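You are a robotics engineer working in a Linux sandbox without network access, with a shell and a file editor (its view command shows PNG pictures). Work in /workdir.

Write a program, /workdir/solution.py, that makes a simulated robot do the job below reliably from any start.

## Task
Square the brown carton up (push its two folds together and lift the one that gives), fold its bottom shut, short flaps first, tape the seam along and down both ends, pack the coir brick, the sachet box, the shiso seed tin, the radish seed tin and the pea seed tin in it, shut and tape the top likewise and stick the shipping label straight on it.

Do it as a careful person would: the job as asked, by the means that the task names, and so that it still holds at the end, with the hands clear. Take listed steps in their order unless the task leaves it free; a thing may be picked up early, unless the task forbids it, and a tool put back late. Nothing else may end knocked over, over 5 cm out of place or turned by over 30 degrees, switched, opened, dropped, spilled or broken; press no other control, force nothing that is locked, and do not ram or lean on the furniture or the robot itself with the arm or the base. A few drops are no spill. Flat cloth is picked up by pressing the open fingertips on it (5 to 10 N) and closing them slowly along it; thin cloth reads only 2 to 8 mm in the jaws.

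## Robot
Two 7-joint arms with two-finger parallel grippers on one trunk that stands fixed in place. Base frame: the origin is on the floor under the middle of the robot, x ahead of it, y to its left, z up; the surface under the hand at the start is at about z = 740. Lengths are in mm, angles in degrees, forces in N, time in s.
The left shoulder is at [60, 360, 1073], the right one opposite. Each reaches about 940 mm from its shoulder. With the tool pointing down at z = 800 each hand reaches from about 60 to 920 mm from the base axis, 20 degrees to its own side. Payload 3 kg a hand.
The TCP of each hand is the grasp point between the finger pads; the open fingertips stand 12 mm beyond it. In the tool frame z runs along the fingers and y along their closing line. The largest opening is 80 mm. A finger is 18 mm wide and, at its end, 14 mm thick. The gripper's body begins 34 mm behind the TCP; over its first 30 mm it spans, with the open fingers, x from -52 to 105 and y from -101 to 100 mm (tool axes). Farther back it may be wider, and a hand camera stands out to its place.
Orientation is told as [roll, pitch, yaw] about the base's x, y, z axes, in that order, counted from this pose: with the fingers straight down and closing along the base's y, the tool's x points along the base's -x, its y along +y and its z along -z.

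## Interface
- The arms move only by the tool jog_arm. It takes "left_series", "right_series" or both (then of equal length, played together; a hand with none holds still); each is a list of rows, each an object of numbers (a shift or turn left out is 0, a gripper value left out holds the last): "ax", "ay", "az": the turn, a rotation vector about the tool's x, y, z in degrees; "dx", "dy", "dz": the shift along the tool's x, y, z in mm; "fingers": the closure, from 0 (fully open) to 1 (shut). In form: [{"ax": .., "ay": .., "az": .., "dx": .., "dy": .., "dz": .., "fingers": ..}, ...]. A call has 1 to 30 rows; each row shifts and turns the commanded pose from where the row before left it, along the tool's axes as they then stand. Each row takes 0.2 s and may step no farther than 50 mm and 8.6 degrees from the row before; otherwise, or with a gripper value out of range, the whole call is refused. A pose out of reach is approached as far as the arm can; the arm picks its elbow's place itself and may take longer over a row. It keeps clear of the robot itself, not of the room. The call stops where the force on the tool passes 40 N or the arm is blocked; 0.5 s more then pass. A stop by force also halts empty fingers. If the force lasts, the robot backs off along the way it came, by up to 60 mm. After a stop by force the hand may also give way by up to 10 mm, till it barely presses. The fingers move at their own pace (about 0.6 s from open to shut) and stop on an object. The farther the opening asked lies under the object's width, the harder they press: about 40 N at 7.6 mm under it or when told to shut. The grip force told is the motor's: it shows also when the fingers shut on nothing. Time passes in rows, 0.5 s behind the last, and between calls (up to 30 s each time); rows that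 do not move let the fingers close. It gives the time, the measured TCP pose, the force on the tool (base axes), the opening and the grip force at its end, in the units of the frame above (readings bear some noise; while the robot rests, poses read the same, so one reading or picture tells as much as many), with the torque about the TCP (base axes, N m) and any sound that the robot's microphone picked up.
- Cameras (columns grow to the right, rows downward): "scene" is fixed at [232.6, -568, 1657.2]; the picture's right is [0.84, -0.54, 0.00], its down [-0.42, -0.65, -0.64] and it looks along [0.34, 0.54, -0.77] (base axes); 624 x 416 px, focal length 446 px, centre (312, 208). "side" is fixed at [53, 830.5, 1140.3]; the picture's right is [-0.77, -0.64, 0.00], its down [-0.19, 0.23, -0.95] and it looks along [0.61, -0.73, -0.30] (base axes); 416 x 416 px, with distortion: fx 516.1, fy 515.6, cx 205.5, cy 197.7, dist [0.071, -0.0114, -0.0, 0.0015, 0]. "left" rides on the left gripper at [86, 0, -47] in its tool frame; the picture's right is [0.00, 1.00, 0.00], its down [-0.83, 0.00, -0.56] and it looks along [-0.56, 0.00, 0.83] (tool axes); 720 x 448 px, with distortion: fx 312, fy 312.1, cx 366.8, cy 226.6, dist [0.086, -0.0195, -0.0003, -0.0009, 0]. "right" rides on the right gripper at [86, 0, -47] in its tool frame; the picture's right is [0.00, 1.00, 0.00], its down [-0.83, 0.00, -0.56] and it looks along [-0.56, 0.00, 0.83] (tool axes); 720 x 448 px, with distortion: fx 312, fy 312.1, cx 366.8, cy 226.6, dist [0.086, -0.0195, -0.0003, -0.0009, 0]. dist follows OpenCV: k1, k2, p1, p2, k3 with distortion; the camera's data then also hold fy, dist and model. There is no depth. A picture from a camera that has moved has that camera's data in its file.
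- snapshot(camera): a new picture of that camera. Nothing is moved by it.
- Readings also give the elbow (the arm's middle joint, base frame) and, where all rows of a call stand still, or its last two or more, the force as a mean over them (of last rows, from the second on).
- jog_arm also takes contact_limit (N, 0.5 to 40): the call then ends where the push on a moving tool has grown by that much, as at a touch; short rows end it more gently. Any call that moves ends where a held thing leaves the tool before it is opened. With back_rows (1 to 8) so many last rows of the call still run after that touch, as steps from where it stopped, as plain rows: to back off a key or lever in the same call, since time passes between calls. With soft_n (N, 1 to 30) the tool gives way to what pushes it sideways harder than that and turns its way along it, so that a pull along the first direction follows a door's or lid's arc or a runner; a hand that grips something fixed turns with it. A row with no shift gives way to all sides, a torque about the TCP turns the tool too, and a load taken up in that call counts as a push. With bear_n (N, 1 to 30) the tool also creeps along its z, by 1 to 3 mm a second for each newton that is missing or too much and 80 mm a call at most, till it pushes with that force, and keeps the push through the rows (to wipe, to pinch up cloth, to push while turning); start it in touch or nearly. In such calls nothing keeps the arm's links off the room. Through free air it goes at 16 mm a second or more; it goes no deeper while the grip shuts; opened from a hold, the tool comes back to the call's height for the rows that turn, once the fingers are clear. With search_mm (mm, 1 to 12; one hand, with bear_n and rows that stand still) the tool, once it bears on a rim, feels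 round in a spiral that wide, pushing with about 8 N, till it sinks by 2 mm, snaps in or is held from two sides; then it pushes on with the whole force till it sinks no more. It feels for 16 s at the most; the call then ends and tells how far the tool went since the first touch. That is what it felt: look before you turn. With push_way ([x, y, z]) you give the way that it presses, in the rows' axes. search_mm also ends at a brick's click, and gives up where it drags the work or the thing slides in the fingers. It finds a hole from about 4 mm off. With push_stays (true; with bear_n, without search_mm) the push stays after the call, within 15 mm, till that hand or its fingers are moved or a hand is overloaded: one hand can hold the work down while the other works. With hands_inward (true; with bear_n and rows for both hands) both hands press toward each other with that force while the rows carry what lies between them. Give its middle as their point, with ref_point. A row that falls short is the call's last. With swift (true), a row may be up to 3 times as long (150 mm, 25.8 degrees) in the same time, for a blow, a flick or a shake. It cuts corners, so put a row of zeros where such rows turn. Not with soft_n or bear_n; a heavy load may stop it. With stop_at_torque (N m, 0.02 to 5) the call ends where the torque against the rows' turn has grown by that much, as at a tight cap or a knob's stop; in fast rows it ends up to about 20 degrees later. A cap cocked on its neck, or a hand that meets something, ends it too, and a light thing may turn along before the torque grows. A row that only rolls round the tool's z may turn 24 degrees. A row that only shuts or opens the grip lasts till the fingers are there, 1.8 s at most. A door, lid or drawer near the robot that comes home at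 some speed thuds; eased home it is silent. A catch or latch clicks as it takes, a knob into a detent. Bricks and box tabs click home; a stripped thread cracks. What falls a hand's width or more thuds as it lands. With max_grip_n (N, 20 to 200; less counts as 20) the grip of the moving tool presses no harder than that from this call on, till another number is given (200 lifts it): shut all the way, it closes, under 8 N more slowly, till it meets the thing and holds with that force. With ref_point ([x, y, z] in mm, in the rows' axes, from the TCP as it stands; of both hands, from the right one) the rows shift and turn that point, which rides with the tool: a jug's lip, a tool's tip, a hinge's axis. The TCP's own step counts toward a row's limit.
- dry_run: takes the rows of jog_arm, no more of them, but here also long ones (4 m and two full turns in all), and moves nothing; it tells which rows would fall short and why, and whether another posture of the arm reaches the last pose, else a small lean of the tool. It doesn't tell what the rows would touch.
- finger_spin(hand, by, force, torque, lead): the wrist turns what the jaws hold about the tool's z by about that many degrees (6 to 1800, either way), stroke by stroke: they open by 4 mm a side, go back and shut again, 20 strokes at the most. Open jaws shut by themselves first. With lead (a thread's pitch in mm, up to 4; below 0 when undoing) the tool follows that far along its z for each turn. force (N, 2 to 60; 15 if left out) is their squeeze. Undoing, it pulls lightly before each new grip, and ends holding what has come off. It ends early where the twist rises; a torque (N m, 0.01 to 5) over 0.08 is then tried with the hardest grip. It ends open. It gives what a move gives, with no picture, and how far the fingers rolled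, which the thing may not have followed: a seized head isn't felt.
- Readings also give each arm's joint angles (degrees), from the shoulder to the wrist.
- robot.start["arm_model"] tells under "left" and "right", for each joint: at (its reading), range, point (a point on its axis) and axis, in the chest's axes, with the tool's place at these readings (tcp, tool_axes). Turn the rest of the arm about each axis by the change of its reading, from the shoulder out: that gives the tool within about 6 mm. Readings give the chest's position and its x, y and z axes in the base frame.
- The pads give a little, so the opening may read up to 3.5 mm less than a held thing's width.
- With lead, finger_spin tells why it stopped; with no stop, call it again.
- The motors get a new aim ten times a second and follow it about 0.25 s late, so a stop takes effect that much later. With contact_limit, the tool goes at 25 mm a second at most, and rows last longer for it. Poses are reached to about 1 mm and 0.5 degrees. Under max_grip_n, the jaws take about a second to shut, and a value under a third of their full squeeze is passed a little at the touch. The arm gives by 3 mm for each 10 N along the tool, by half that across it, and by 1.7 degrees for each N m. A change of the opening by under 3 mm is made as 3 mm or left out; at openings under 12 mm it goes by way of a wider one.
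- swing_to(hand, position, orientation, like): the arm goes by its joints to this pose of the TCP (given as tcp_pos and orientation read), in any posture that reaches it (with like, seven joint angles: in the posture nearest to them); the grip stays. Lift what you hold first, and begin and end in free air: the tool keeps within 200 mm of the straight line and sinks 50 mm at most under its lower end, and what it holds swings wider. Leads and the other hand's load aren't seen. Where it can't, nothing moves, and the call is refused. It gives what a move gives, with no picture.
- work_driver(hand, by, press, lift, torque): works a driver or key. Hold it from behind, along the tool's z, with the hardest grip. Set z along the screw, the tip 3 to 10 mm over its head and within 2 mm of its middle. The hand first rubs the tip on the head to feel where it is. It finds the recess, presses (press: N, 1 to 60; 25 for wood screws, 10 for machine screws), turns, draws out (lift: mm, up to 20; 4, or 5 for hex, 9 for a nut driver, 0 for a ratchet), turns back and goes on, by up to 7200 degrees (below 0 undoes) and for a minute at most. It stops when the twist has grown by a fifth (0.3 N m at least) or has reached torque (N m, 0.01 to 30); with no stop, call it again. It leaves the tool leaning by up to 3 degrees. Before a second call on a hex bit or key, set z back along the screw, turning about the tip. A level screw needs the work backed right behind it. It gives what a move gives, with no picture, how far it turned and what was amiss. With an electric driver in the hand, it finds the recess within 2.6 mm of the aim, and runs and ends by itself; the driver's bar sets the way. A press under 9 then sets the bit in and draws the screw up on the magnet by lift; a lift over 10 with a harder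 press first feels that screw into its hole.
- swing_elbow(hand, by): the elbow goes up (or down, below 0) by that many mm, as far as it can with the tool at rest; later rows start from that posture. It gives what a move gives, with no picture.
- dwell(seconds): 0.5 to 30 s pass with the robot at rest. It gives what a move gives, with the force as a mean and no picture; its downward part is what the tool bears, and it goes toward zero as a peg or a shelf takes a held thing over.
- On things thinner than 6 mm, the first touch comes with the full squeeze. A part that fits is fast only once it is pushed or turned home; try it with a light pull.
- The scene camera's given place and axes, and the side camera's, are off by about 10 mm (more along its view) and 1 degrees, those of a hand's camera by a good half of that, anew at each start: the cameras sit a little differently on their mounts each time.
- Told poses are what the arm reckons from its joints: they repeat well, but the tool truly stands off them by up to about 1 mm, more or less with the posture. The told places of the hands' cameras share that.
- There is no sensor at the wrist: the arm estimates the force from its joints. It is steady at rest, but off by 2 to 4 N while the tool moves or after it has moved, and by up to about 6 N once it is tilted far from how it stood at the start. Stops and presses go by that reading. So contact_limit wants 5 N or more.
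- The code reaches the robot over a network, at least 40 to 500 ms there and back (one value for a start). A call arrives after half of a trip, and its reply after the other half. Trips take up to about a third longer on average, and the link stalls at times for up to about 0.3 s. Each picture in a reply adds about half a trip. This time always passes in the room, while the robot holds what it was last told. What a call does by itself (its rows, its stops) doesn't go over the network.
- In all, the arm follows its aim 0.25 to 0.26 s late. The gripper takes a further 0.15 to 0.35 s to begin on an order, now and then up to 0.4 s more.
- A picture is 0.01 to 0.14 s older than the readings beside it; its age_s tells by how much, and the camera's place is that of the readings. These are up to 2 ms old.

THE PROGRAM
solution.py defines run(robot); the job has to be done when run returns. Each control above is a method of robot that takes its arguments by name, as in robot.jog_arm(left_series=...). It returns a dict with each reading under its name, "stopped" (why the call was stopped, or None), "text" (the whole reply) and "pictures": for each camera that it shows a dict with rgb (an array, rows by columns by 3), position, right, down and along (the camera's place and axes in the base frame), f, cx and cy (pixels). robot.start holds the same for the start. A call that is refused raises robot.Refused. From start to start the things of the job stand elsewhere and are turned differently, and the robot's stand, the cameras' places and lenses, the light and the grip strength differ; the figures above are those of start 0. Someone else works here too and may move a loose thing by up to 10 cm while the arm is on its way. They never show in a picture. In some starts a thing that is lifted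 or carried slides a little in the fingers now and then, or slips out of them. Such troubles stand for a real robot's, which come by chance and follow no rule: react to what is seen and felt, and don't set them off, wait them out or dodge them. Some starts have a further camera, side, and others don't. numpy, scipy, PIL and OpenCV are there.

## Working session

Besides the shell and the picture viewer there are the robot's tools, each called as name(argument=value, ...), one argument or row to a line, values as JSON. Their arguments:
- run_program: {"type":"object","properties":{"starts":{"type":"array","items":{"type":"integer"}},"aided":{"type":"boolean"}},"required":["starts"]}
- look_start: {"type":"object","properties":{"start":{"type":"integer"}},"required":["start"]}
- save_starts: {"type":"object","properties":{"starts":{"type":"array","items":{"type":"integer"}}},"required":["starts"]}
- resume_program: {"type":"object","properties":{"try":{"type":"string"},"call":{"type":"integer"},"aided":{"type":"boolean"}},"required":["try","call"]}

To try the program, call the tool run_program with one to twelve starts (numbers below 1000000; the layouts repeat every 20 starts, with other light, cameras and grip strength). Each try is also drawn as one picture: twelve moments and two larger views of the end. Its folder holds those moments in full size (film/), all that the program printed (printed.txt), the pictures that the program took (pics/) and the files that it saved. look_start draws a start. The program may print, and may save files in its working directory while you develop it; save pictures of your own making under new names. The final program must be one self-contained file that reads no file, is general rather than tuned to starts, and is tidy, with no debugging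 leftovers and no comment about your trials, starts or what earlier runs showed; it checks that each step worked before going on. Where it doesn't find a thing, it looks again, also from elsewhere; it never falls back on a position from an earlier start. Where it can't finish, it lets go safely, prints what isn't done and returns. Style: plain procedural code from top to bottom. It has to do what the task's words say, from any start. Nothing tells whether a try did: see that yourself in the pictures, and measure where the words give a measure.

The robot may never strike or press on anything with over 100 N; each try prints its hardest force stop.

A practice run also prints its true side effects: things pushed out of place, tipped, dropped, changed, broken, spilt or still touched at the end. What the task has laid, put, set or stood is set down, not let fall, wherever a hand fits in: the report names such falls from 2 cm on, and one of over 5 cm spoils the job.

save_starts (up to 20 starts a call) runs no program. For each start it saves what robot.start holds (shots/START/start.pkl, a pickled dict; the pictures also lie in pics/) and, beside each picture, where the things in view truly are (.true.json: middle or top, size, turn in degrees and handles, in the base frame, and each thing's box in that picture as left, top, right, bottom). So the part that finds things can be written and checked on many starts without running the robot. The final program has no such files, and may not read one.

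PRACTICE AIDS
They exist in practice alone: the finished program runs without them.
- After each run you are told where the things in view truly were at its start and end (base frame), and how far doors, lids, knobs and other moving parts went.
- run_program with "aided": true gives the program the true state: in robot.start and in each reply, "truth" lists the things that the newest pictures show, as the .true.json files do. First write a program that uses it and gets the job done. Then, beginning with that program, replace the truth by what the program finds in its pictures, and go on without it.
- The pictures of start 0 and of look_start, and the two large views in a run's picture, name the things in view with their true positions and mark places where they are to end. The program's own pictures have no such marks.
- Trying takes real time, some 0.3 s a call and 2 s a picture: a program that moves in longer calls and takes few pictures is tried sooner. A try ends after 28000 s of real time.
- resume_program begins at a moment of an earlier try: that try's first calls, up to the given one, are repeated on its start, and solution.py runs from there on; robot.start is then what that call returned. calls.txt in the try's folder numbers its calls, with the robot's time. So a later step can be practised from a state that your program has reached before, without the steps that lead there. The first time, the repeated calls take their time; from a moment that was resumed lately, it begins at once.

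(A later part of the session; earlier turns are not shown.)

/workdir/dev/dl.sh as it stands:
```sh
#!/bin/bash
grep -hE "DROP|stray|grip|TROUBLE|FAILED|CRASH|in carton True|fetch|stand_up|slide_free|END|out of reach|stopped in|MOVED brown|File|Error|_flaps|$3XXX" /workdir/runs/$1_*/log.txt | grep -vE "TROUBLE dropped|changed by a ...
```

```bash
cd /workdir/runs; for d in 150_*; do echo == $d; sed -n '/plan/,$p' $d/log.txt | grep -E "DROP|stray|grip|TROUBLE|FAILED|CRASH|in carton True.*pea|END|MOVED brown|File|Error|fold_long" | grep -vE "TROUBLE dropped" | sed "s/'//g; s/the commanded pose is now the measured one//; s/\.0//g; s/  */ /g; s/true {.*tilt/tilt/" | cut -c1-190; grep -A12 fold_long_flaps $d/log.txt | grep "carton upright" | head -n 1 | cut -c1-170; done
```

```text
== 150_start700
 #566 DROP coir brick 208.18507479338035 at [-160.3 137. 934.7]
 #599 stray upright [533.7 201. 84. ] q 0.32 tilt: 0} local [-167.6 136.1 0. ]
 #599 grip [-0. -0. -6.] [ -0. -0. -57.] clear -20 21
 #607 TROUBLE the fingers did not pass round the coir brick [(fetch, 1689), (grasp, 868), (reach_round, 863)] L [535.1 201.5 811.4] [-4.2 2.9 6.4] R [ 528.2 -244.1 1075. ] [ 0. 0.5 -0.7]
 #635 stray upright [533.8 200.8 84.1] q 0.42 tilt: 0} local [-167.4 135.9 0. ]
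 #635 grip [-0. -0. -6.] [ -0. -0. -57.] clear -20 21
 #641 TROUBLE the fingers did not pass round the coir brick [(fetch, 1689), (grasp, 868), (reach_round, 863)] L [535.6 200.2 811. ] [-2. 3.3 5.9] R [ 527.8 -244.5 1075. ] [ 0.2 -0.7 -1.7]
 #668 stray upright [533.8 200.9 84. ] q 0.42 tilt: 0} local [-167.4 137.5 0. ]
 #668 grip [-0. -0. -6.] [ -0. -0. -57.] clear -20 21
 #676 TROUBLE the fingers did not pass round the coir brick [(fetch, 1689), (grasp, 868), (reach_round, 863)] L [535.3 202.5 812. ] [-3.8 3.8 5.9] R [ 529.1 -244.2 1075. ] [ 0.3 -1. -0.9]
 #703 stray upright [533.7 201.1 84. ] q 0.40 tilt: 0} local [-171. 136.4 0. ]
 #703 grip [-0. -0. -6.] [ -0. -0. -57.] clear -18 21
 #711 TROUBLE the fingers did not pass round the coir brick [(fetch, 1689), (grasp, 868), (reach_round, 863)] L [533.6 202.1 812.8] [-2.5 1.8 3.5] R [ 529.7 -245.1 1075. ] [ 0.9 0. -1.1]
 #738 stray upright [533.8 200.9 84.1] q 0.40 tilt: 0} local [-173.1 134.9 0. ]
 #738 grip [-0. -0. -6.] [ -0. -0. -57.] clear -20 21
 #746 TROUBLE the fingers did not pass round the coir brick [(fetch, 1689), (grasp, 868), (reach_round, 863)] L [535.2 202.6 812.3] [-2.7 0.4 2.5] R [ 530.4 -247. 1075. ] [ 0.2 -0.4 -0.5]
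 #773 stray upright [533.7 201. 84.1] q 0.40 tilt: 0} local [-173.7 134.3 0. ]
 #773 grip [-0. -0. -6.] [ -0. -0. -57.] clear -20 21
 #781 TROUBLE the fingers did not pass round the coir brick [(fetch, 1689), (grasp, 868), (reach_round, 863)] L [534.4 203.7 812. ] [-2.5 1.1 3.5] R [ 531.6 -247.8 1075. ] [ 0.9 0.2 -2.5]
 #808 stray upright [533.7 200.8 84. ] q 0.41 tilt: 0} local [-174.4 133.8 0. ]
 #808 grip [-0. -0. -6.] [ -0. -0. -57.] clear -20 21
 #816 TROUBLE the fingers did not pass round the coir brick [(fetch, 1689), (grasp, 868), (reach_round, 863)] L [534.5 202.1 811.8] [-2.3 1.6 5.8] R [ 531.7 -247.9 1075. ] [ 0.4 -1.2 -1.2]
 #843 stray upright [533.7 201. 84. ] q 0.41 tilt: 0} local [-174.7 134.4 0. ]
 #843 grip [-0. -0. -6.] [ -0. -0. -57.] clear -20 21
 #851 TROUBLE the fingers did not pass round the coir brick [(fetch, 1689), (grasp, 868), (reach_round, 863)] L [534. 202.1 812.5] [-2.8 2.6 1.5] R [ 532.2 -248.2 1075. ] [ 0.1 -0.1 0. ]
 #878 stray upright [533.8 201. 84. ] q 0.40 tilt: 0} local [-174.3 135.4 0. ]
 #878 grip [-0. -0. -6.] [ -0. -0. -57.] clear -19 21
 #886 TROUBLE the fingers did not pass round the coir brick [(fetch, 1689), (grasp, 868), (reach_round, 863)] L [534.4 202.9 811.6] [-3.1 1.6 4.1] R [ 532.3 -248.6 1075. ] [ 0.8 -0.6 -1.5]
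 #913 stray upright [533.6 200.8 84. ] q 0.42 tilt: 0} local [-175.6 135.2 0. ]
 #913 grip [-0. -0. -6.] [ -0. -0. -57.] clear -18 21
 #921 TROUBLE the fingers did not pass round the coir brick [(fetch, 1689), (grasp, 868), (reach_round, 863)] L [533.1 201.2 811.6] [-1.6 1.2 4.7] R [ 532.5 -249. 1075. ] [ 1.1 -1.3 -0.3]
 #948 stray upright [533.7 201. 84. ] q 0.42 tilt: 0} local [-174.9 137.3 0. ]
 #948 grip [-0. -0. -6.] [ -0. -0. -57.] clear -17 21
 #956 TROUBLE the fingers did not pass round the coir brick [(fetch, 1689), (grasp, 868), (reach_round, 863)] L [535.2 202.7 811.7] [-2.4 0.5 3.1] R [ 533.4 -249.9 1075. ] [ 0.3 -1. -0.8]
 #983 stray upright [533.9 201. 84.1] q 0.42 tilt: 0} local [-175.7 136. 0. ]
 #983 grip [-0. -0. -6.] [ -0. -0. -57.] clear -18 21
 #991 TROUBLE the fingers did not pass round the coir brick [(fetch, 1689), (grasp, 868), (reach_round, 863)] L [534.8 203.4 812.2] [-3. 0.3 4.2] R [ 532.8 -250.5 1075. ] [-0.5 -1.3 -1.5]
#994 FAILED the fingers did not pass round the coir brick
 #1050 DROP shiso seed tin 199.51340325585147 at [-70.4 218.1 940. ]
 #1083 stray upright [666.8 178.5 0.4] q 20 tilt: 0} local [-69.4 223.8 0. ]
 #1083 grip [ -0. -0. -135.] [ -0. -0. -135.] clear 25 32
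 #1123 stray upright [643.1 270.2 34.1] q 1.99 tilt: 0} local [-152.4 269.4 0. ]
 #1208 DROP pea seed tin 117.20926082903445 at [-76.1 107.7 959.5]
 #1268 stray None [578. 108. 4.] q 00 tilt: 180} local [-76. 112.5 0. ]
 #1281 TROUBLE the pea seed tin has fallen out of sight [(recover, 1742)] L [614.5 -24.6 968.7] [ 0.5 -0.8 -0.3] R [ 529.8 -254.4 1075. ] [ 1.3 -0.4 -0.8]
 #1330 stray None [578. 108. 4.] q 00 tilt: 180} local [-76.6 112.3 0. ]
 #1343 TROUBLE the pea seed tin has fallen out of sight [(recover, 1742)] L [615.2 -24.9 968.7] [-0.9 0.5 0.4] R [ 529. -254.6 1075. ] [ 0.7 -0.8 -0.2]
 #1397 stray None [578. 108. 4.] q 00 tilt: 180} local [-76.5 112.3 0. ]
 #1412 TROUBLE the pea seed tin has fallen out of sight [(recover, 1742)] L [614.9 -24.9 968.7] [ 0.8 -1.6 -1.5] R [ 529.7 -254.9 1075. ] [ 1.3 -1.4 -1. ]
 #1461 stray None [578. 108. 4.] q 00 tilt: 180} local [-76.6 112.4 0. ]
 #1474 TROUBLE the pea seed tin has fallen out of sight [(recover, 1742)] L [615.3 -25.1 968.7] [-0.6 -1.5 -1. ] R [ 529.4 -254.9 1075. ] [-0.4 -1.7 0.2]
 #1526 stray None [578. 108. 4.] q 00 tilt: 180} local [-77.1 112.7 0. ]
 #1539 TROUBLE the pea seed tin has fallen out of sight [(recover, 1742)] L [615.3 -25.6 968.7] [-0.8 -1. 0.2] R [ 529.8 -255.1 1075. ] [ 1.4 -2.1 0.3]
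 #1588 stray None [578. 108. 4.] q 00 tilt: 180} local [-76.7 112.5 0. ]
 #1601 TROUBLE the pea seed tin has fallen out of sight [(recover, 1742)] L [615. -25.2 968.7] [-2.6 -0.9 0.1] R [ 529.8 -255.6 1075. ] [ 0. -1.8 -0.8]
 #1652 stray None [578. 108. 4.] q 00 tilt: 180} local [-76.8 112.5 0. ]
 #1665 TROUBLE the pea seed tin has fallen out of sight [(recover, 1742)] L [615.2 -25.3 968.7] [-2.4 -2.5 -0.3] R [ 529.5 -255.2 1075. ] [ 0.3 0.1 -1.5]
 #1718 stray None [578. 108. 4.] q 00 tilt: 180} local [-76.4 112.3 0. ]
 #1733 TROUBLE the pea seed tin has fallen out of sight [(recover, 1742)] L [614.8 -24.8 968.7] [-0.8 -0.7 0.1] R [ 529.7 -255.3 1075. ] [ 0. -0.2 -0.1]
 #1786 stray None [578. 108. 4.] q 00 tilt: 180} local [-76.3 112.4 0. ]
 #1801 TROUBLE the pea seed tin has fallen out of sight [(recover, 1742)] L [615. -24.8 968.7] [-1.9 -0.7 1. ] R [ 529.3 -254.8 1075. ] [ 0.3 -0.7 -1.9]
 #1854 stray None [578. 108. 4.] q 00 tilt: 180} local [-76.4 112.6 0. ]
 #1869 TROUBLE the pea seed tin has fallen out of sight [(recover, 1742)] L [614.6 -25. 968.7] [-2.5 -2.4 1.3] R [ 529.5 -254.8 1075. ] [ 0.5 -0.7 -0.5]
 #1922 stray None [578. 108. 4.] q 00 tilt: 180} local [-76.6 112.2 0. ]
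 #1935 TROUBLE the pea seed tin has fallen out of sight [(recover, 1742)] L [615.2 -24.9 968.7] [-1.3 -0.1 0.2] R [ 529.1 -255. 1075. ] [ 0.2 -1.4 -0.4]
 #1988 stray None [578. 108. 4.] q 00 tilt: 180} local [-76.6 112.5 0. ]
 #2001 TROUBLE the pea seed tin has fallen out of sight [(recover, 1742)] L [615.1 -25.1 968.7] [-0.5 0.2 -0.6] R [ 529.7 -254.9 1075. ] [ 0. -0.8 -0.1]
#2004 FAILED the pea seed tin has fallen out of sight
#2045 fold_long_flaps t=3199
 #2055 TROUBLE stopped in row 8 (left hand): the force on the tool passed its limit at 50 N (the readings are from after the stop); [(raise_flaps, 1218), (work_flaps, 1194), (both, 193), (mo
#2067 fold_long_flaps t=3232
 #2078 TROUBLE stopped in row 16 (right hand): the force on the tool passed its limit at 55 N (the readings are from after the stop); [(raise_flaps, 1218), (work_flaps, 1194), (both, 193), (
#2092 fold_long_flaps t=3267
 #2101 TROUBLE stopped in row 16 (right hand): the force on the tool passed its limit at 47 N (the readings are from after the stop); [(raise_flaps, 1218), (work_flaps, 1194), (both, 193), (
#2115 fold_long_flaps t=3299
 #2126 TROUBLE stopped in row 16 (right hand): the force on the tool passed its limit at 48 N (the readings are from after the stop); [(raise_flaps, 1218), (work_flaps, 1194), (both, 193), (
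#2138 END t=3331 cpu 316
#2067 carton upright [537.  -25.9 -45.5  -2.9 -18.4   2.4  90.   89.8] true [484.0, -81.0, 792.0] 135.0/90 baT=-18 frT=2 leT=95 riT=77
== 150_start704
 #550 DROP sachet box 172.30912044464392 at [-111. 86.5 942.1]
 #658 DROP pea seed tin 140.8528605131837 at [-137.4 50.2 952. ]
 #680 in carton True [(coir, [27, 24, 763], 6), (sach, [35, -58, 771], 90), (shis, [-39, -37, 767], 0), (radi, [-47, 44, 773], 87), (pea , [80, 9, 767], 0)]
#721 fold_long_flaps t=1329
#1053 END t=1969 cpu 91
#746 carton upright [544.3  43.4 -47.6  -1.8  38.9  42.7  89.1  88.2] true [488.0, -10.0, 792.0] 133.0/90 baT=38 frT=42 leT=88 riT=88
== 150_start709
 #526 DROP coir brick 192.76417006012548 at [-177.1 94.4 935.6]
 #559 stray upright [463. 150.7 28.9] q 0.33 tilt: 171} local [-240.7 122.8 0. ]
 #559 grip [ -0. -0. -61.] [ -0. -0. -68.] clear -5 21
 #568 TROUBLE the fingers did not pass round the coir brick [(fetch, 1689), (grasp, 868), (reach_round, 863)] L [462.9 150.4 787.7] [ 0.5 -1.5 2.6] R [ 517. -338.9 1075. ] [-2.1 -0.7 -1.4]
 #597 stray upright [463.8 149.6 27.4] q 0.26 tilt: 171} local [-239.2 123.1 0. ]
 #597 grip [ -0. -0. -63.] [ -0. -0. -68.] clear -3 21
 #605 TROUBLE the fingers did not pass round the coir brick [(fetch, 1689), (grasp, 868), (reach_round, 863)] L [463.7 150.2 788.1] [ 1.1 -0.8 4.2] R [ 517. -339.1 1075. ] [-1.8 -3.2 -2.2]
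 #633 stray upright [463.7 149.7 27.4] q 0.23 tilt: 171} local [-239.4 123.2 0. ]
 #633 grip [ -0. -0. -63.] [ -0. -0. -68.] clear -3 21
 #641 TROUBLE the fingers did not pass round the coir brick [(fetch, 1689), (grasp, 868), (reach_round, 863)] L [463.6 149.5 787.9] [ 0. -2.1 2.7] R [ 517. -339.3 1075. ] [-1.3 -1.1 -3.7]
 #669 stray upright [464. 149.7 27.1] q 0.54 tilt: 171} local [-239.4 123.1 0. ]
 #669 grip [ -0. -0. -63.] [ -0. -0. -68.] clear -3 21
 #677 TROUBLE the fingers did not pass round the coir brick [(fetch, 1689), (grasp, 868), (reach_round, 863)] L [464.7 150.3 787.7] [ 0.6 -1.8 0.5] R [ 517.1 -339.3 1075. ] [-3. -0.5 -1.1]
 #705 stray upright [463.1 149.1 26.1] q 0.34 tilt: 171} local [-239.3 122.2 0. ]
 #705 grip [ -0. -0. -64.] [ -0. -0. -68.] clear -1 21
 #713 TROUBLE the fingers did not pass round the coir brick [(fetch, 1689), (grasp, 868), (reach_round, 863)] L [464. 148.7 787.6] [ 0.7 -2. 1.6] R [ 517.2 -339.3 1075. ] [-2. -1.5 -0.2]
 #741 stray upright [462.8 149. 26.1] q 0.34 tilt: 171} local [-239.4 122.3 0. ]
 #741 grip [ -0. -0. -64.] [ -0. -0. -68.] clear -2 21
 #749 TROUBLE the fingers did not pass round the coir brick [(fetch, 1689), (grasp, 868), (reach_round, 863)] L [463.4 149.4 787.9] [ 2.4 -2.6 1.8] R [ 517. -339.3 1075. ] [-2.5 -1.1 -0.7]
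 #777 stray upright [463.9 149.7 27.4] q 0.34 tilt: 171} local [-239.3 123.1 0. ]
 #777 grip [ -0. -0. -63.] [ -0. -0. -68.] clear -3 21
 #785 TROUBLE the fingers did not pass round the coir brick [(fetch, 1689), (grasp, 868), (reach_round, 863)] L [463.9 151. 787.9] [ 0. -1.9 1.9] R [ 517.1 -339.3 1075. ] [-1. -2. 0.]
 #813 stray upright [463.2 149. 25.9] q 0.34 tilt: 171} local [-239.2 122.2 0. ]
 #813 grip [ -0. -0. -64.] [ -0. -0. -68.] clear -1 21
 #821 TROUBLE the fingers did not pass round the coir brick [(fetch, 1689), (grasp, 868), (reach_round, 863)] L [463.4 149.6 787.8] [-0.9 -2.3 1.3] R [ 517.1 -339.2 1075. ] [-1. 0.4 0.5]
 #849 stray upright [463.2 149. 26.1] q 0.34 tilt: 171} local [-239.3 122.4 0. ]
 #849 grip [ -0. -0. -64.] [ -0. -0. -68.] clear -1 21
 #857 TROUBLE the fingers did not pass round the coir brick [(fetch, 1689), (grasp, 868), (reach_round, 863)] L [463.2 148.3 787.9] [ 2.3 -2. 1.9] R [ 517. -339.3 1075. ] [-1.5 -1.5 -0.4]
 #885 stray upright [463.5 148.4 25.2] q 0.40 tilt: 171} local [-238.8 122.3 0. ]
 #885 grip [ -0. -0. -65.] [ -0. -0. -68.] clear 0 21
 #924 stray upright [437.9 328.3 22.1] q 0.35 tilt: 180} local [-387.7 225.8 0. ]
 #1018 DROP shiso seed tin 54.682543737476195 at [-23.2 76.5 944.6]
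 #1076 stray None [573.4 -39.8 -1. ] q 0.37 tilt: 178} local [-22.8 75.1 0. ]
 #1120 TROUBLE the radish seed tin finds no room in the carton [(pack, 1782)] L [ 503.2 -136.1 851.3] [-0.4 -3.3 0.5] R [ 513.8 -337.5 1075. ] [-1.6 -0.3 0.4]
 #1153 stray upright [559.5 324.1 -3.2] q 1.96 tilt: 0} local [-299.2 311.9 0. ]
 #1214 TROUBLE the pea seed tin finds no room in the carton [(pack, 1782)] L [548.1 -92.6 855.4] [ 0.2 -2.7 0.8] R [ 513.7 -337.4 1075. ] [-1.4 -1.7 -1.3]
 #1247 stray upright [520. 406. -3.7] q 1.79 tilt: 0} local [-392.2 328.6 0. ]
 #1275 TROUBLE the pea seed tin finds no room in the carton [(pack, 1782)] L [556.2 -67.4 861.1] [ 1.8 -2.4 -0.5] R [ 515.5 -335.4 1075. ] [-1.7 -2.4 -0.5]
 #1311 stray upright [519.7 404.4 -3.6] q 1.57 tilt: 0} local [-391.2 327.3 0. ]
 #1339 TROUBLE the pea seed tin finds no room in the carton [(pack, 1782)] L [ 516.1 -144.2 859.9] [ 0.4 -3.7 1.3] R [ 515.5 -335.4 1075. ] [-1.8 -3. -0.9]
 #1372 stray upright [520.3 405. -2.5] q 1.62 tilt: 0} local [-390.9 328.6 0. ]
 #1407 in carton True [(coir, [25, 27, 763], 174), (sach, [-32, 34, 762], 1), (shis, [-14, 8, 798], 178), (radi, [17, -42, 791], 36), (pea , [21, 51, 800], 6)]
#1454 fold_long_flaps t=2282
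#1756 END t=2815 cpu 167
#1478 carton upright [524.4 -94.2 -47.2  -1.   39.4  42.7  88.3  88.1] true [469.0, -148.0, 792.0] 133.0/90 baT=38 frT=41 leT=87 riT=87
== 150_start716
 #542 DROP sachet box 193.2614696179569 at [-91.2 134.2 937.2]
 #602 stray None [582.8 199.3 37. ] q 05 tilt: 20} local [-90.5 134.1 0. ]
 #617 TROUBLE the sachet box has fallen out of sight [(recover, 1742)] L [614.9 41. 968.7] [-1.3 3.9 0.2] R [ 529.4 -189.4 1075. ] [-0.5 -0.8 -2.3]
 #668 stray None [582.8 199.3 37. ] q 05 tilt: 20} local [-90.4 134.2 0. ]
 #681 TROUBLE the sachet box has fallen out of sight [(recover, 1742)] L [614.8 41. 968.7] [-1.1 2.1 -1.7] R [ 529.4 -189. 1075. ] [ 0.1 -0.9 -1.6]
 #730 stray None [582.8 199.3 37. ] q 05 tilt: 20} local [-90.3 134.1 0. ]
 #743 TROUBLE the sachet box has fallen out of sight [(recover, 1742)] L [614.9 41.2 968.7] [-1. 4.4 -0.2] R [ 529.3 -189. 1075. ] [ 0.3 0.9 -0.9]
 #794 stray None [582.8 199.3 37. ] q 05 tilt: 20} local [-90.3 134.3 0. ]
 #809 TROUBLE the sachet box has fallen out of sight [(recover, 1742)] L [614.9 41. 968.7] [-1.6 2.8 0.8] R [ 529.4 -188.8 1075. ] [-0.6 -1. -1.9]
 #861 stray None [582.8 199.3 37. ] q 05 tilt: 20} local [-90.6 134.1 0. ]
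 #876 TROUBLE the sachet box has fallen out of sight [(recover, 1742)] L [615.1 41. 968.7] [-1.1 3.6 0.8] R [ 529.4 -189. 1075. ] [ 0.3 -0.1 -2.4]
 #925 stray None [582.8 199.3 37. ] q 05 tilt: 20} local [-90.5 134.1 0. ]
 #940 TROUBLE the sachet box has fallen out of sight [(recover, 1742)] L [615. 41. 968.7] [-1.3 2.5 0.8] R [ 529.6 -189. 1075. ] [ 0.1 -1. -1.4]
 #991 stray None [582.8 199.3 37. ] q 05 tilt: 20} local [-90.5 134.2 0. ]
 #1006 TROUBLE the sachet box has fallen out of sight [(recover, 1742)] L [615. 40.9 968.7] [-0.4 4.4 3. ] R [ 529.5 -189. 1075. ] [ 0.9 -1.6 0. ]
 #1057 stray None [582.8 199.3 37. ] q 05 tilt: 20} local [-90.5 134.2 0. ]
 #1072 TROUBLE the sachet box has fallen out of sight [(recover, 1742)] L [615. 40.9 968.7] [-1.9 1.2 -0.5] R [ 529.5 -189.1 1075. ] [-1.1 -1.3 -0.8]
 #1123 stray None [582.8 199.3 37. ] q 04 tilt: 20} local [-90.2 134.2 0. ]
 #1138 TROUBLE the sachet box has fallen out of sight [(recover, 1742)] L [615. 41.1 968.7] [0. 0.5 3.4] R [ 529.5 -189.1 1075. ] [ 0.2 -0.2 -2.3]
 #1187 stray None [582.8 199.3 37. ] q 02 tilt: 20} local [-90. 134.2 0. ]
 #1202 TROUBLE the sachet box has fallen out of sight [(recover, 1742)] L [614.8 41.3 968.7] [0. 2.4 1.1] R [ 529.5 -188.9 1075. ] [-0.1 -1.7 -0.6]
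 #1251 stray None [582.8 199.3 37. ] q 05 tilt: 20} local [-90.5 134.3 0. ]
 #1266 TROUBLE the sachet box has fallen out of sight [(recover, 1742)] L [614.9 40.8 968.7] [-2. 2.8 2.4] R [ 529.3 -188.7 1075. ] [-0.2 -2.1 -1.5]
 #1315 stray None [582.8 199.3 37. ] q 05 tilt: 20} local [-90.5 134. 0. ]
 #1330 TROUBLE the sachet box has fallen out of sight [(recover, 1742)] L [615.1 41. 968.7] [ 0.8 2.1 -0.1] R [ 529.4 -189.2 1075. ] [-0.1 -0.8 -2. ]
#1333 FAILED the sachet box has fallen out of sight
 #1356 DROP shiso seed tin 206.28622318303877 at [-79.6 220.9 939.3]
 #1389 stray upright [700.7 220.3 2.9] q 1.90 tilt: 0} local [-23.3 233.4 0. ]
 #1389 grip [ -0. -0. -120.] [ -0. -0. -120.] clear 21 32
 #1426 stray upright [624. 312.3 41.4] q 22 tilt: 0} local [-143.1 242.5 0. ]
 #1480 DROP radish seed tin 141.87862041572436 at [-70.9 82.4 954.3]
 #1531 in carton True [(coir, [20, 25, 763], 5), (sach, [71, -48, 810], 70), (shis, [-23, -47, 766], 6), (radi, [77, 20, 774], 88), (pea , [1, -16, 803], 8)]
 #1561 TROUBLE stopped in row 28 (left hand): the force on the tool passed its limit at 44 N (the readings are from after the stop); [(fold_short_flaps, 1227), (work_flaps, 1194), (both, 193
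 #1580 TROUBLE stopped in row 23 (left hand): the force on the tool passed its limit at 46 N (the readings are from after the stop); [(fold_short_flaps, 1227), (work_flaps, 1194), (both, 193
 #1599 TROUBLE stopped in row 23 (left hand): the force on the tool passed its limit at 45 N (the readings are from after the stop); [(fold_short_flaps, 1227), (work_flaps, 1194), (both, 193
 #1618 TROUBLE stopped in row 24 (left hand): the force on the tool passed its limit at 44 N (the readings are from after the stop); [(fold_short_flaps, 1227), (work_flaps, 1194), (both, 193
#1630 END t=2841 cpu 228
```

```bash
cd /workdir/dev; ls; wc -l src/*.py; cat mk.sh
```

```text
arm.py
b1.py
b2.py
c1.py
c10.py
c2.py
c3.py
c4.py
c5.py
c6.py
c7.py
c8.py
c9.py
cl0.py
dl.sh
e1.py
e10.py
e11.py
e12.py
e13.py
e14.py
e15.py
e16.py
e17.py
e18.py
e19.py
e2.py
e20.py
e21.py
e22.py
e23.py
e24.py
e25.py
e26.py
e27.py
e28.py
e29.py
e3.py
e30.py
e31.py
e32.py
e33.py
e34.py
e35.py
e36.py
e37.py
e38.py
e39.py
e4.py
e5.py
e6.py
e7.py
e8.py
e9.py
ed.py
end0.py
f1.py
f2.py
final_v1.py
final_v2.py
final_v3.py
fl0.py
gl.sh
gun0.py
h1.py
h2.py
h3.py
h4.py
h5.py
h6.py
k1.py
k10.py
k11.py
k12.py
k13.py
k14.py
k15.py
k16.py
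k17.py
k18.py
k19.py
k2.py
k20.py
k21.py
k3.py
k4.py
k5.py
k6.py
k7.py
k8.py
k9.py
kin.py
kin2.py
kin_stub.py
last.sh
lay.py
lay2.py
layouts.pkl
layouts.py
lg.sh
lib0.py
lint.py
mk.sh
mk2.sh
mont.py
off.py
off2.py
pack_snug.py
recov.py
rep.sh
see_sift.py
sq0.py
src
src_aided
src_v2
src_v3
sw.py
t_drag.py
t_drop.py
tapes.py
tl.pkl
tl.py
tl2.pkl
tl2.py
tl3.py
top.py
top2.py
tp.py
truth_all.pkl
v1.py
v2.py
v3.py
vh.py
vis.py
  191 src/arm.py
  125 src/carry.py
  201 src/core.py
  112 src/dbg.py
  177 src/find.py
  145 src/fit.py
  106 src/flaps.py
  109 src/hold.py
   54 src/job.py
   98 src/label.py
  240 src/pack.py
   48 src/see.py
   84 src/shapes.py
   78 src/square.py
   26 src/t0.py
    5 src/t1.py
   10 src/t2.py
  296 src/tape.py
 2105 total
#!/bin/bash
# mk.sh [final | trial.py]
cd /workdir/dev/src; f="core.py arm.py see.py fit.py shapes.py find.py hold.py square.py carry.py flaps.py tape.py pack.py label.py job.py"
if [ "$1" = final ]; then cat $f > /workdir/solution.py; else cat $f dbg.py $@ > /workdir/solution.py; fi
python3 -m py_compile /workdir/solution.py && echo ok; python3 -m pyflakes /workdir/solution.py 2>/dev/null | head
```

```bash
cd /workdir/dev; cat src/pack.py
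```

```text
# ---------------------------------------------------------------- packing

# Each good's width and height; its middle's place in the carton as it is let go; how far it leans then, so that the gripper
# passes over the end wall; how far the gripper is pitched, so that its camera passes over the long wall; how deep it is held.
GOODS = {
    'coir brick': (52, 34, V(22.5, 26, 775), 18, 22, 12),
    'sachet box': (48, 30, V(-26, 33.5, 780.5), 10.5, 16, 8),
    'shiso seed tin': (54, 40, V(-19, -49, 778), 14, 22, 12),
    'radish seed tin': (54, 40, V(0, 43, 801), 0, 15, 17),
    'pea seed tin': (54, 40, V(0, -15, 804), 0, 15, 17),
}
HEADROOM = 836  # the height that no good may pass, under the shut flaps
# The fingers, the gripper's body, its camera and the wrist, in the tool's axes: middle x, half x, half y and front z.
HAND = [(0, 9, 54, 12), (0, 22, 102, -34), (66, 46, 22, -45), (0, 52, 52, -105)]


def waiting(name):
    """The goods other than this one that are still to be packed."""
    return [other for other in GOODS if other != name and other not in S['packed']]


def place_for(name):
    """A good's place in the carton and how it is held there: its own, or a spare one for each time that it has found no room."""
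    slot, *manner = GOODS['shiso seed tin' if 'tin' in name else name][2:]
    places = [GOODS[name][2:]] + [(slot * V(x, y, 1), *manner) for x, y in ((-1, 1), (1, -1), (-1, -1), (1, 1))]
    return places[S['misplaced'].count(name) % len(places)]


def patch(view, colour, grid):
    """The area of a grid with 2 mm meshes that shows a colour."""
    return 4 * (sample(likeness(view, colour) * view['seen'], project(view, grid)) > 0.5).sum()


def shows_in_carton(name, view):
    """Whether a picture shows a good inside the carton. Shaded card looks like coir, so the brick is told by its paper band."""
    grid = plan_grid(V(0, 0, 785), 100, 2)[:, 15:-15] @ Rz(S['heading']).T + S['centre']
    return patch(view, 'white' if name == 'coir brick' else LOOKS[name]['colour'], grid) > 400


def on_its_side(name):
    """The look of a good that has tipped over about its y axis."""
    size, height = GOODS[name][:2]
    parts = [TIN_BAND] if 'tin' in name else [part - V(0, 0, height / 2) for part in LOOKS[name]['parts']]
    return rigid(LOOKS[name]['colour'], 0.7, 90, *[part @ Ry(90).T + V(0, 0, size / 2) for part in parts], height=ground)


def toward_lid(name, figures, views):
    """The figures of a lying tin's middle, headed toward its lid, from those of its coloured band."""
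    lid = disc(0, 0, 25.3, 24.2) @ Ry(90).T + V(0, 0, ground(*figures[:2]) + 27)
    heading = max(figures[2] + V(0, 180), key=lambda to: coverage(laid([lid], *figures[:2], to), views, LOOKS[name]['colour']))
    return V(figures[0] + 5.3 * cosd(heading), figures[1] + 5.3 * sind(heading), heading)


def look_for_stray(name):
    """Looks for a good round where it was lost, then under the carton's flaps, then on the board. Gives how it lies, if seen."""
    looks = {'upright': LOOKS[name], 'on its side': on_its_side(name)}
    if 'tin' in name:
        looks['upturned'] = rigid(LOOKS[name]['colour'], 0.33, 0, TIN_BAND + V(0, 0, 25.3), height=ground)
    searches = (S['at'][name], VIEWPOINTS), (S['centre'] + V(0, 90, 0), LOW_VIEWPOINTS), (S['at']['picking board'], VIEWPOINTS)
    for guess, viewpoints in searches:
        views = [past(carton_top(), view) for view in look_round({'left': guess}, viewpoints)['left']]
        areas = [patch(view, LOOKS[name]['colour'], plan_grid(V(*guess[:2], 770), 250, 2)) for view in views]
        views = [view for view, area in zip(views, areas) if area >= 0.25 * max(areas)]
        fits = {stance: locate(look, guess, views, 250) for stance, look in looks.items()}
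        stance = max(fits, key=lambda stance: fits[stance][0] * looks[stance]['clear'])
        quality, figures = fits[stance]
        if quality > FITS:
            S['at'][name] = toward_lid(name, figures, views) if stance == 'on its side' and 'tin' in name else figures
            S['upturned'] = {name: looks[stance]} if stance == 'upturned' else {}
            return stance
    return None


def obstacles(name):
    """Points on the carton, on its flaps and on the goods that wait on the board, but for this one."""
    parts = LOOKS['upright']['shape'](*carton_guess('upright'))
    parts += [part for other in waiting(name) for part in LOOKS[other]['shape'](*S['at'][other])]
    return np.concatenate([np.linspace(part[:, None], part[None], 13).reshape(-1, 3) for part in parts])


def clearance(pose, points):
    """The mm that a hand keeps from some points, as it comes to a pose along its fingers."""
    x, y, z = ((points - pose[0]) @ pose[1]).T
    return min(np.max([abs(x - middle) - half_x, abs(y) - half_y, z - front], 0).min() for middle, half_x, half_y, front in HAND)


def free_place(name):
    """The figures of the nearest place on the board at which a good has room round it."""
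    def merit(at):
        return min(np.linalg.norm(points - at, axis=1).min(), 75) - 0.2 * np.linalg.norm(at - S['at'][name][:2])

    board, points = S['at']['picking board'], obstacles(name)[:, :2]
    return V(*max(laid([block(range(-60, 61, 10), range(-90, 91, 10), (0,))], *board)[0][:, :2], key=merit), board[2])


def grips(name, at, leans, wanted):
    """The grips on a good at this place, as pose, heading and lean; first those that keep best off the obstacles."""
    def merit(grip):
        pose, heading, lean = grip
        return min(clearance(pose, points), 20) - 0.1 * abs(lean) - 0.04 * abs(nearest(heading - wanted, 0, 360))

    points, headings = obstacles(name), range(-180, 180, 15) if 'tin' in name else at[2] + V(-90, 90)
    middle = V(*at[:2], ground(*at[:2]) + 27)
    found = [((middle, Rz(heading) @ Ry(lean) @ DOWN), heading, lean) for heading in headings for lean in leans]
    return sorted(found, key=merit, reverse=True)


def way_to_board(name, to):
    """The clearest way within reach that takes a good from the table, out from under the carton's flaps, to a place on the board."""
    outward = V(*S['at'][name][:2], 0) - S['centre']
    outward = unit(outward) * np.clip(310 - np.linalg.norm(outward), 0, 80)
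    for pick, heading, lean in grips(name, S['at'][name], (-26, -13, 0, 13, 26), -60):
        near, put = shifted(pick, -50 * pick[1][:, 2]), grips(name, to, [lean], heading)[0][0]
        way = [pick, near, shifted(near, outward), shifted(near, outward + V(0, 0, 110)), raised(put, 150), put]
        if can_follow('left', way[3::-1] + way[1:]):
            return way
    raise Trouble('the %s lies out of reach' % name)


def fetch(name):
    """Takes a good from the table and sets it down on the board."""
    to = free_place(name)
    pick, near, clear, high, over, put = way_to_board(name, to)
    ready('left', [high, clear, near, pick, near, clear, high, over, put])
    go('left', clear, opening=80, mm=20)
    go('left', near, mm=8)
    grasp('left', name, pick)
    follow('left', [near, clear, high, over])
    S['way back']['left'] = [put, over]
    put_back('left')
    S['at'][name] = to


def slide_free(name):
    """Slides a good, under the fingertips, away from whatever leaves the hand no room to take it."""
    at, to, points = S['at'][name], free_place(name), obstacles(name)
    presses = [(V(*at[:2], BOARD_TOP + GOODS[name][1] + 9), Rz(heading) @ DOWN) for heading in range(-90, 46, 15)]
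    first = max(presses, key=lambda pose: clearance(pose, points[points[:, 2] > 800]))
    last = shifted(first, V(*(to - at)[:2], 0))
    ready('left', [raised(first, 150), first, last, raised(last, 150)])
    go('left', raised(first, 25), opening=0, mm=20)
    go('left', first, last, raised(last, 15), mm=4)
    go('left', raised(last, 150))
    S['at'][name] = V(*to[:2], at[2])


def stand_up(name):
    """Tips a good that lies on its side over its far edge, with fingertips that rise along the arc of its near end."""
    (size, height), figures, points = GOODS[name][:2], S['at'][name], obstacles(name)
    edge = within(lying_at(figures, ground(*figures[:2])), flat(V(-height / 2, 0, 0), 0))
    arc = [Ry(-angle) @ V(height, 0, size - 12 + angle / 15) for angle in range(-10, 61, 10)]
    tips = [arc[0] + V(6, 0, 150), arc[0] + V(6, 0, 0), *arc, arc[-1] + V(0, 0, 130)]
    turn = nearest(0, -figures[2] - 30, 180)
    ways = [[within(edge, (tip + V(9, 0, 12), Rz(turn + by) @ DOWN)) for tip in tips] for by in (0, 180)]
    way = max(ways, key=lambda way: min(clearance(way[1], points), clearance(way[-2], points), 2))
    ready('left', way)
    go('left', raised(way[1], 40), opening=0, mm=20)
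    go('left', *way[1:-1], mm=5)
    go('left', way[-1], mm=20)


def has_fallen_in(name, viewpoints):
    """Looks into the carton for a good, and notes it as packed if it is there."""
    if any(shows_in_carton(name, view) for view in look_round({'left': S['centre']}, viewpoints)['left']):
        S['packed'].add(name)
        S['misplaced'].append(name)
    return name in S['packed']


def recover(name):
    """Looks for a good after a failed try, and unless it is in the carton gets it to stand on the board."""
    find_carton()
    if has_fallen_in(name, VIEWPOINTS[1:2]):
        return
    for _ in range(5):
        stance = look_for_stray(name)
        if not stance:
            if has_fallen_in(name, VIEWPOINTS):
                return
            raise Trouble('the %s has fallen out of sight' % name)
        if off_board(S['at'][name]) > -10:
            fetch(name)
            find_carton()
        elif stance == 'on its side':
            stand_up(name)
        else:
            return
    raise Trouble('the %s cannot be stood on the board' % name)


def pack(name):
    """Takes a good with the left hand and sets it down in its place in the carton, or on what has fallen there."""
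    (size, height), (slot, lean, pitch, bite) = GOODS[name][:2], place_for(name)
    box = flat(find_carton()[0], S['heading'] - S['skew'] + 180)
    facing = -90 if slot[1] > 0 or not lean else 90
    grip = place(Ry(pitch) @ DOWN, V(0, 0, 12), V(0, 0, height / 2 - bite))
    drop = within(box, within((slot, Ry(-np.sign(slot[0]) * lean) @ Rz(facing)), grip))
    over = shifted(drop, box[1] @ V(0, -8 * np.sign(slot[1]) * bool(lean), 150))
    yaw, points = nearest(heading_of(box) + facing, 0, 360), obstacles(name)

    def way_for(good):
        headings, wanted = (range(-80, 81, 5), yaw) if 'tin' in name else (nearest(good[2] + V(-90, 90), yaw / 2, 360), yaw / 2)
        picks = {heading: within(flat(V(*good[:2], ground(*good[:2]) + height / 2), heading), grip) for heading in headings}
        pick = picks[max(picks, key=lambda heading: min(clearance(picks[heading], points), 12) - 0.05 * abs(heading - wanted))]
        return [raised(pick, 170), raised(pick, 110), pick, raised(pick, 150), over, drop]

    pick, *to_carton = approach('left', name, size + 18, way_for)[2:5]
    if clearance(pick, points) < 0 and abs(free_place(name) - S['at'][name])[:2].max() > 10:
        return slide_free(name)
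    make_sure_of_carton()
    take('left', name, pick, size)
    follow('left', to_carton)
    go('left', raised(over, -60 if S['misplaced'] else -100), mm=20)
    go('left', raised(drop, 38), drop, mm=4, contact_limit=7)
    settle()
    if abs(width('left') - size) > 5:
        raise Trouble('the %s has slipped' % name)
    if S['left'][0][2] - drop[0][2] > (HEADROOM - slot[2] - height / 2 if S['misplaced'] else 15):
        S['misplaced'].append(name)
        raise Trouble('the %s finds no room in the carton' % name)
    release('left', size + 5)
    settle()
    go('left', shifted(S['left'], box[1] @ V(-np.sign(slot[0]) * 30 * sind(lean), 0, 30)), mm=8)
    go('left', over)
    if name in S['upturned'] or shows_in_carton(name, snap('left')):
        S['packed'].add(name)


def pack_goods():
    def get_in(name):
        if name in S['astray']:
            recover(name)
        if name not in S['packed']:
            S['astray'].add(name)
            pack(name)

    for name in GOODS:
        achieve(lambda: name in S['packed'], lambda: get_in(name), 12)
```

```bash
cd /workdir/dev; ./mk.sh final; python3 lint.py; wc -l /workdir/solution.py; grep -n "open(\|pickle\|truth\|debug\|imwrite" /workdir/solution.py | head
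```

```text
ok
unused global run
{'dead ends': 2, 'chest': 1, 'bottom up': 1, 'upright': 2, 'flat': 1, 'label': 1}
undefined set()
1952 lines; longest 135 ; over 140: 0
1952 /workdir/solution.py
```

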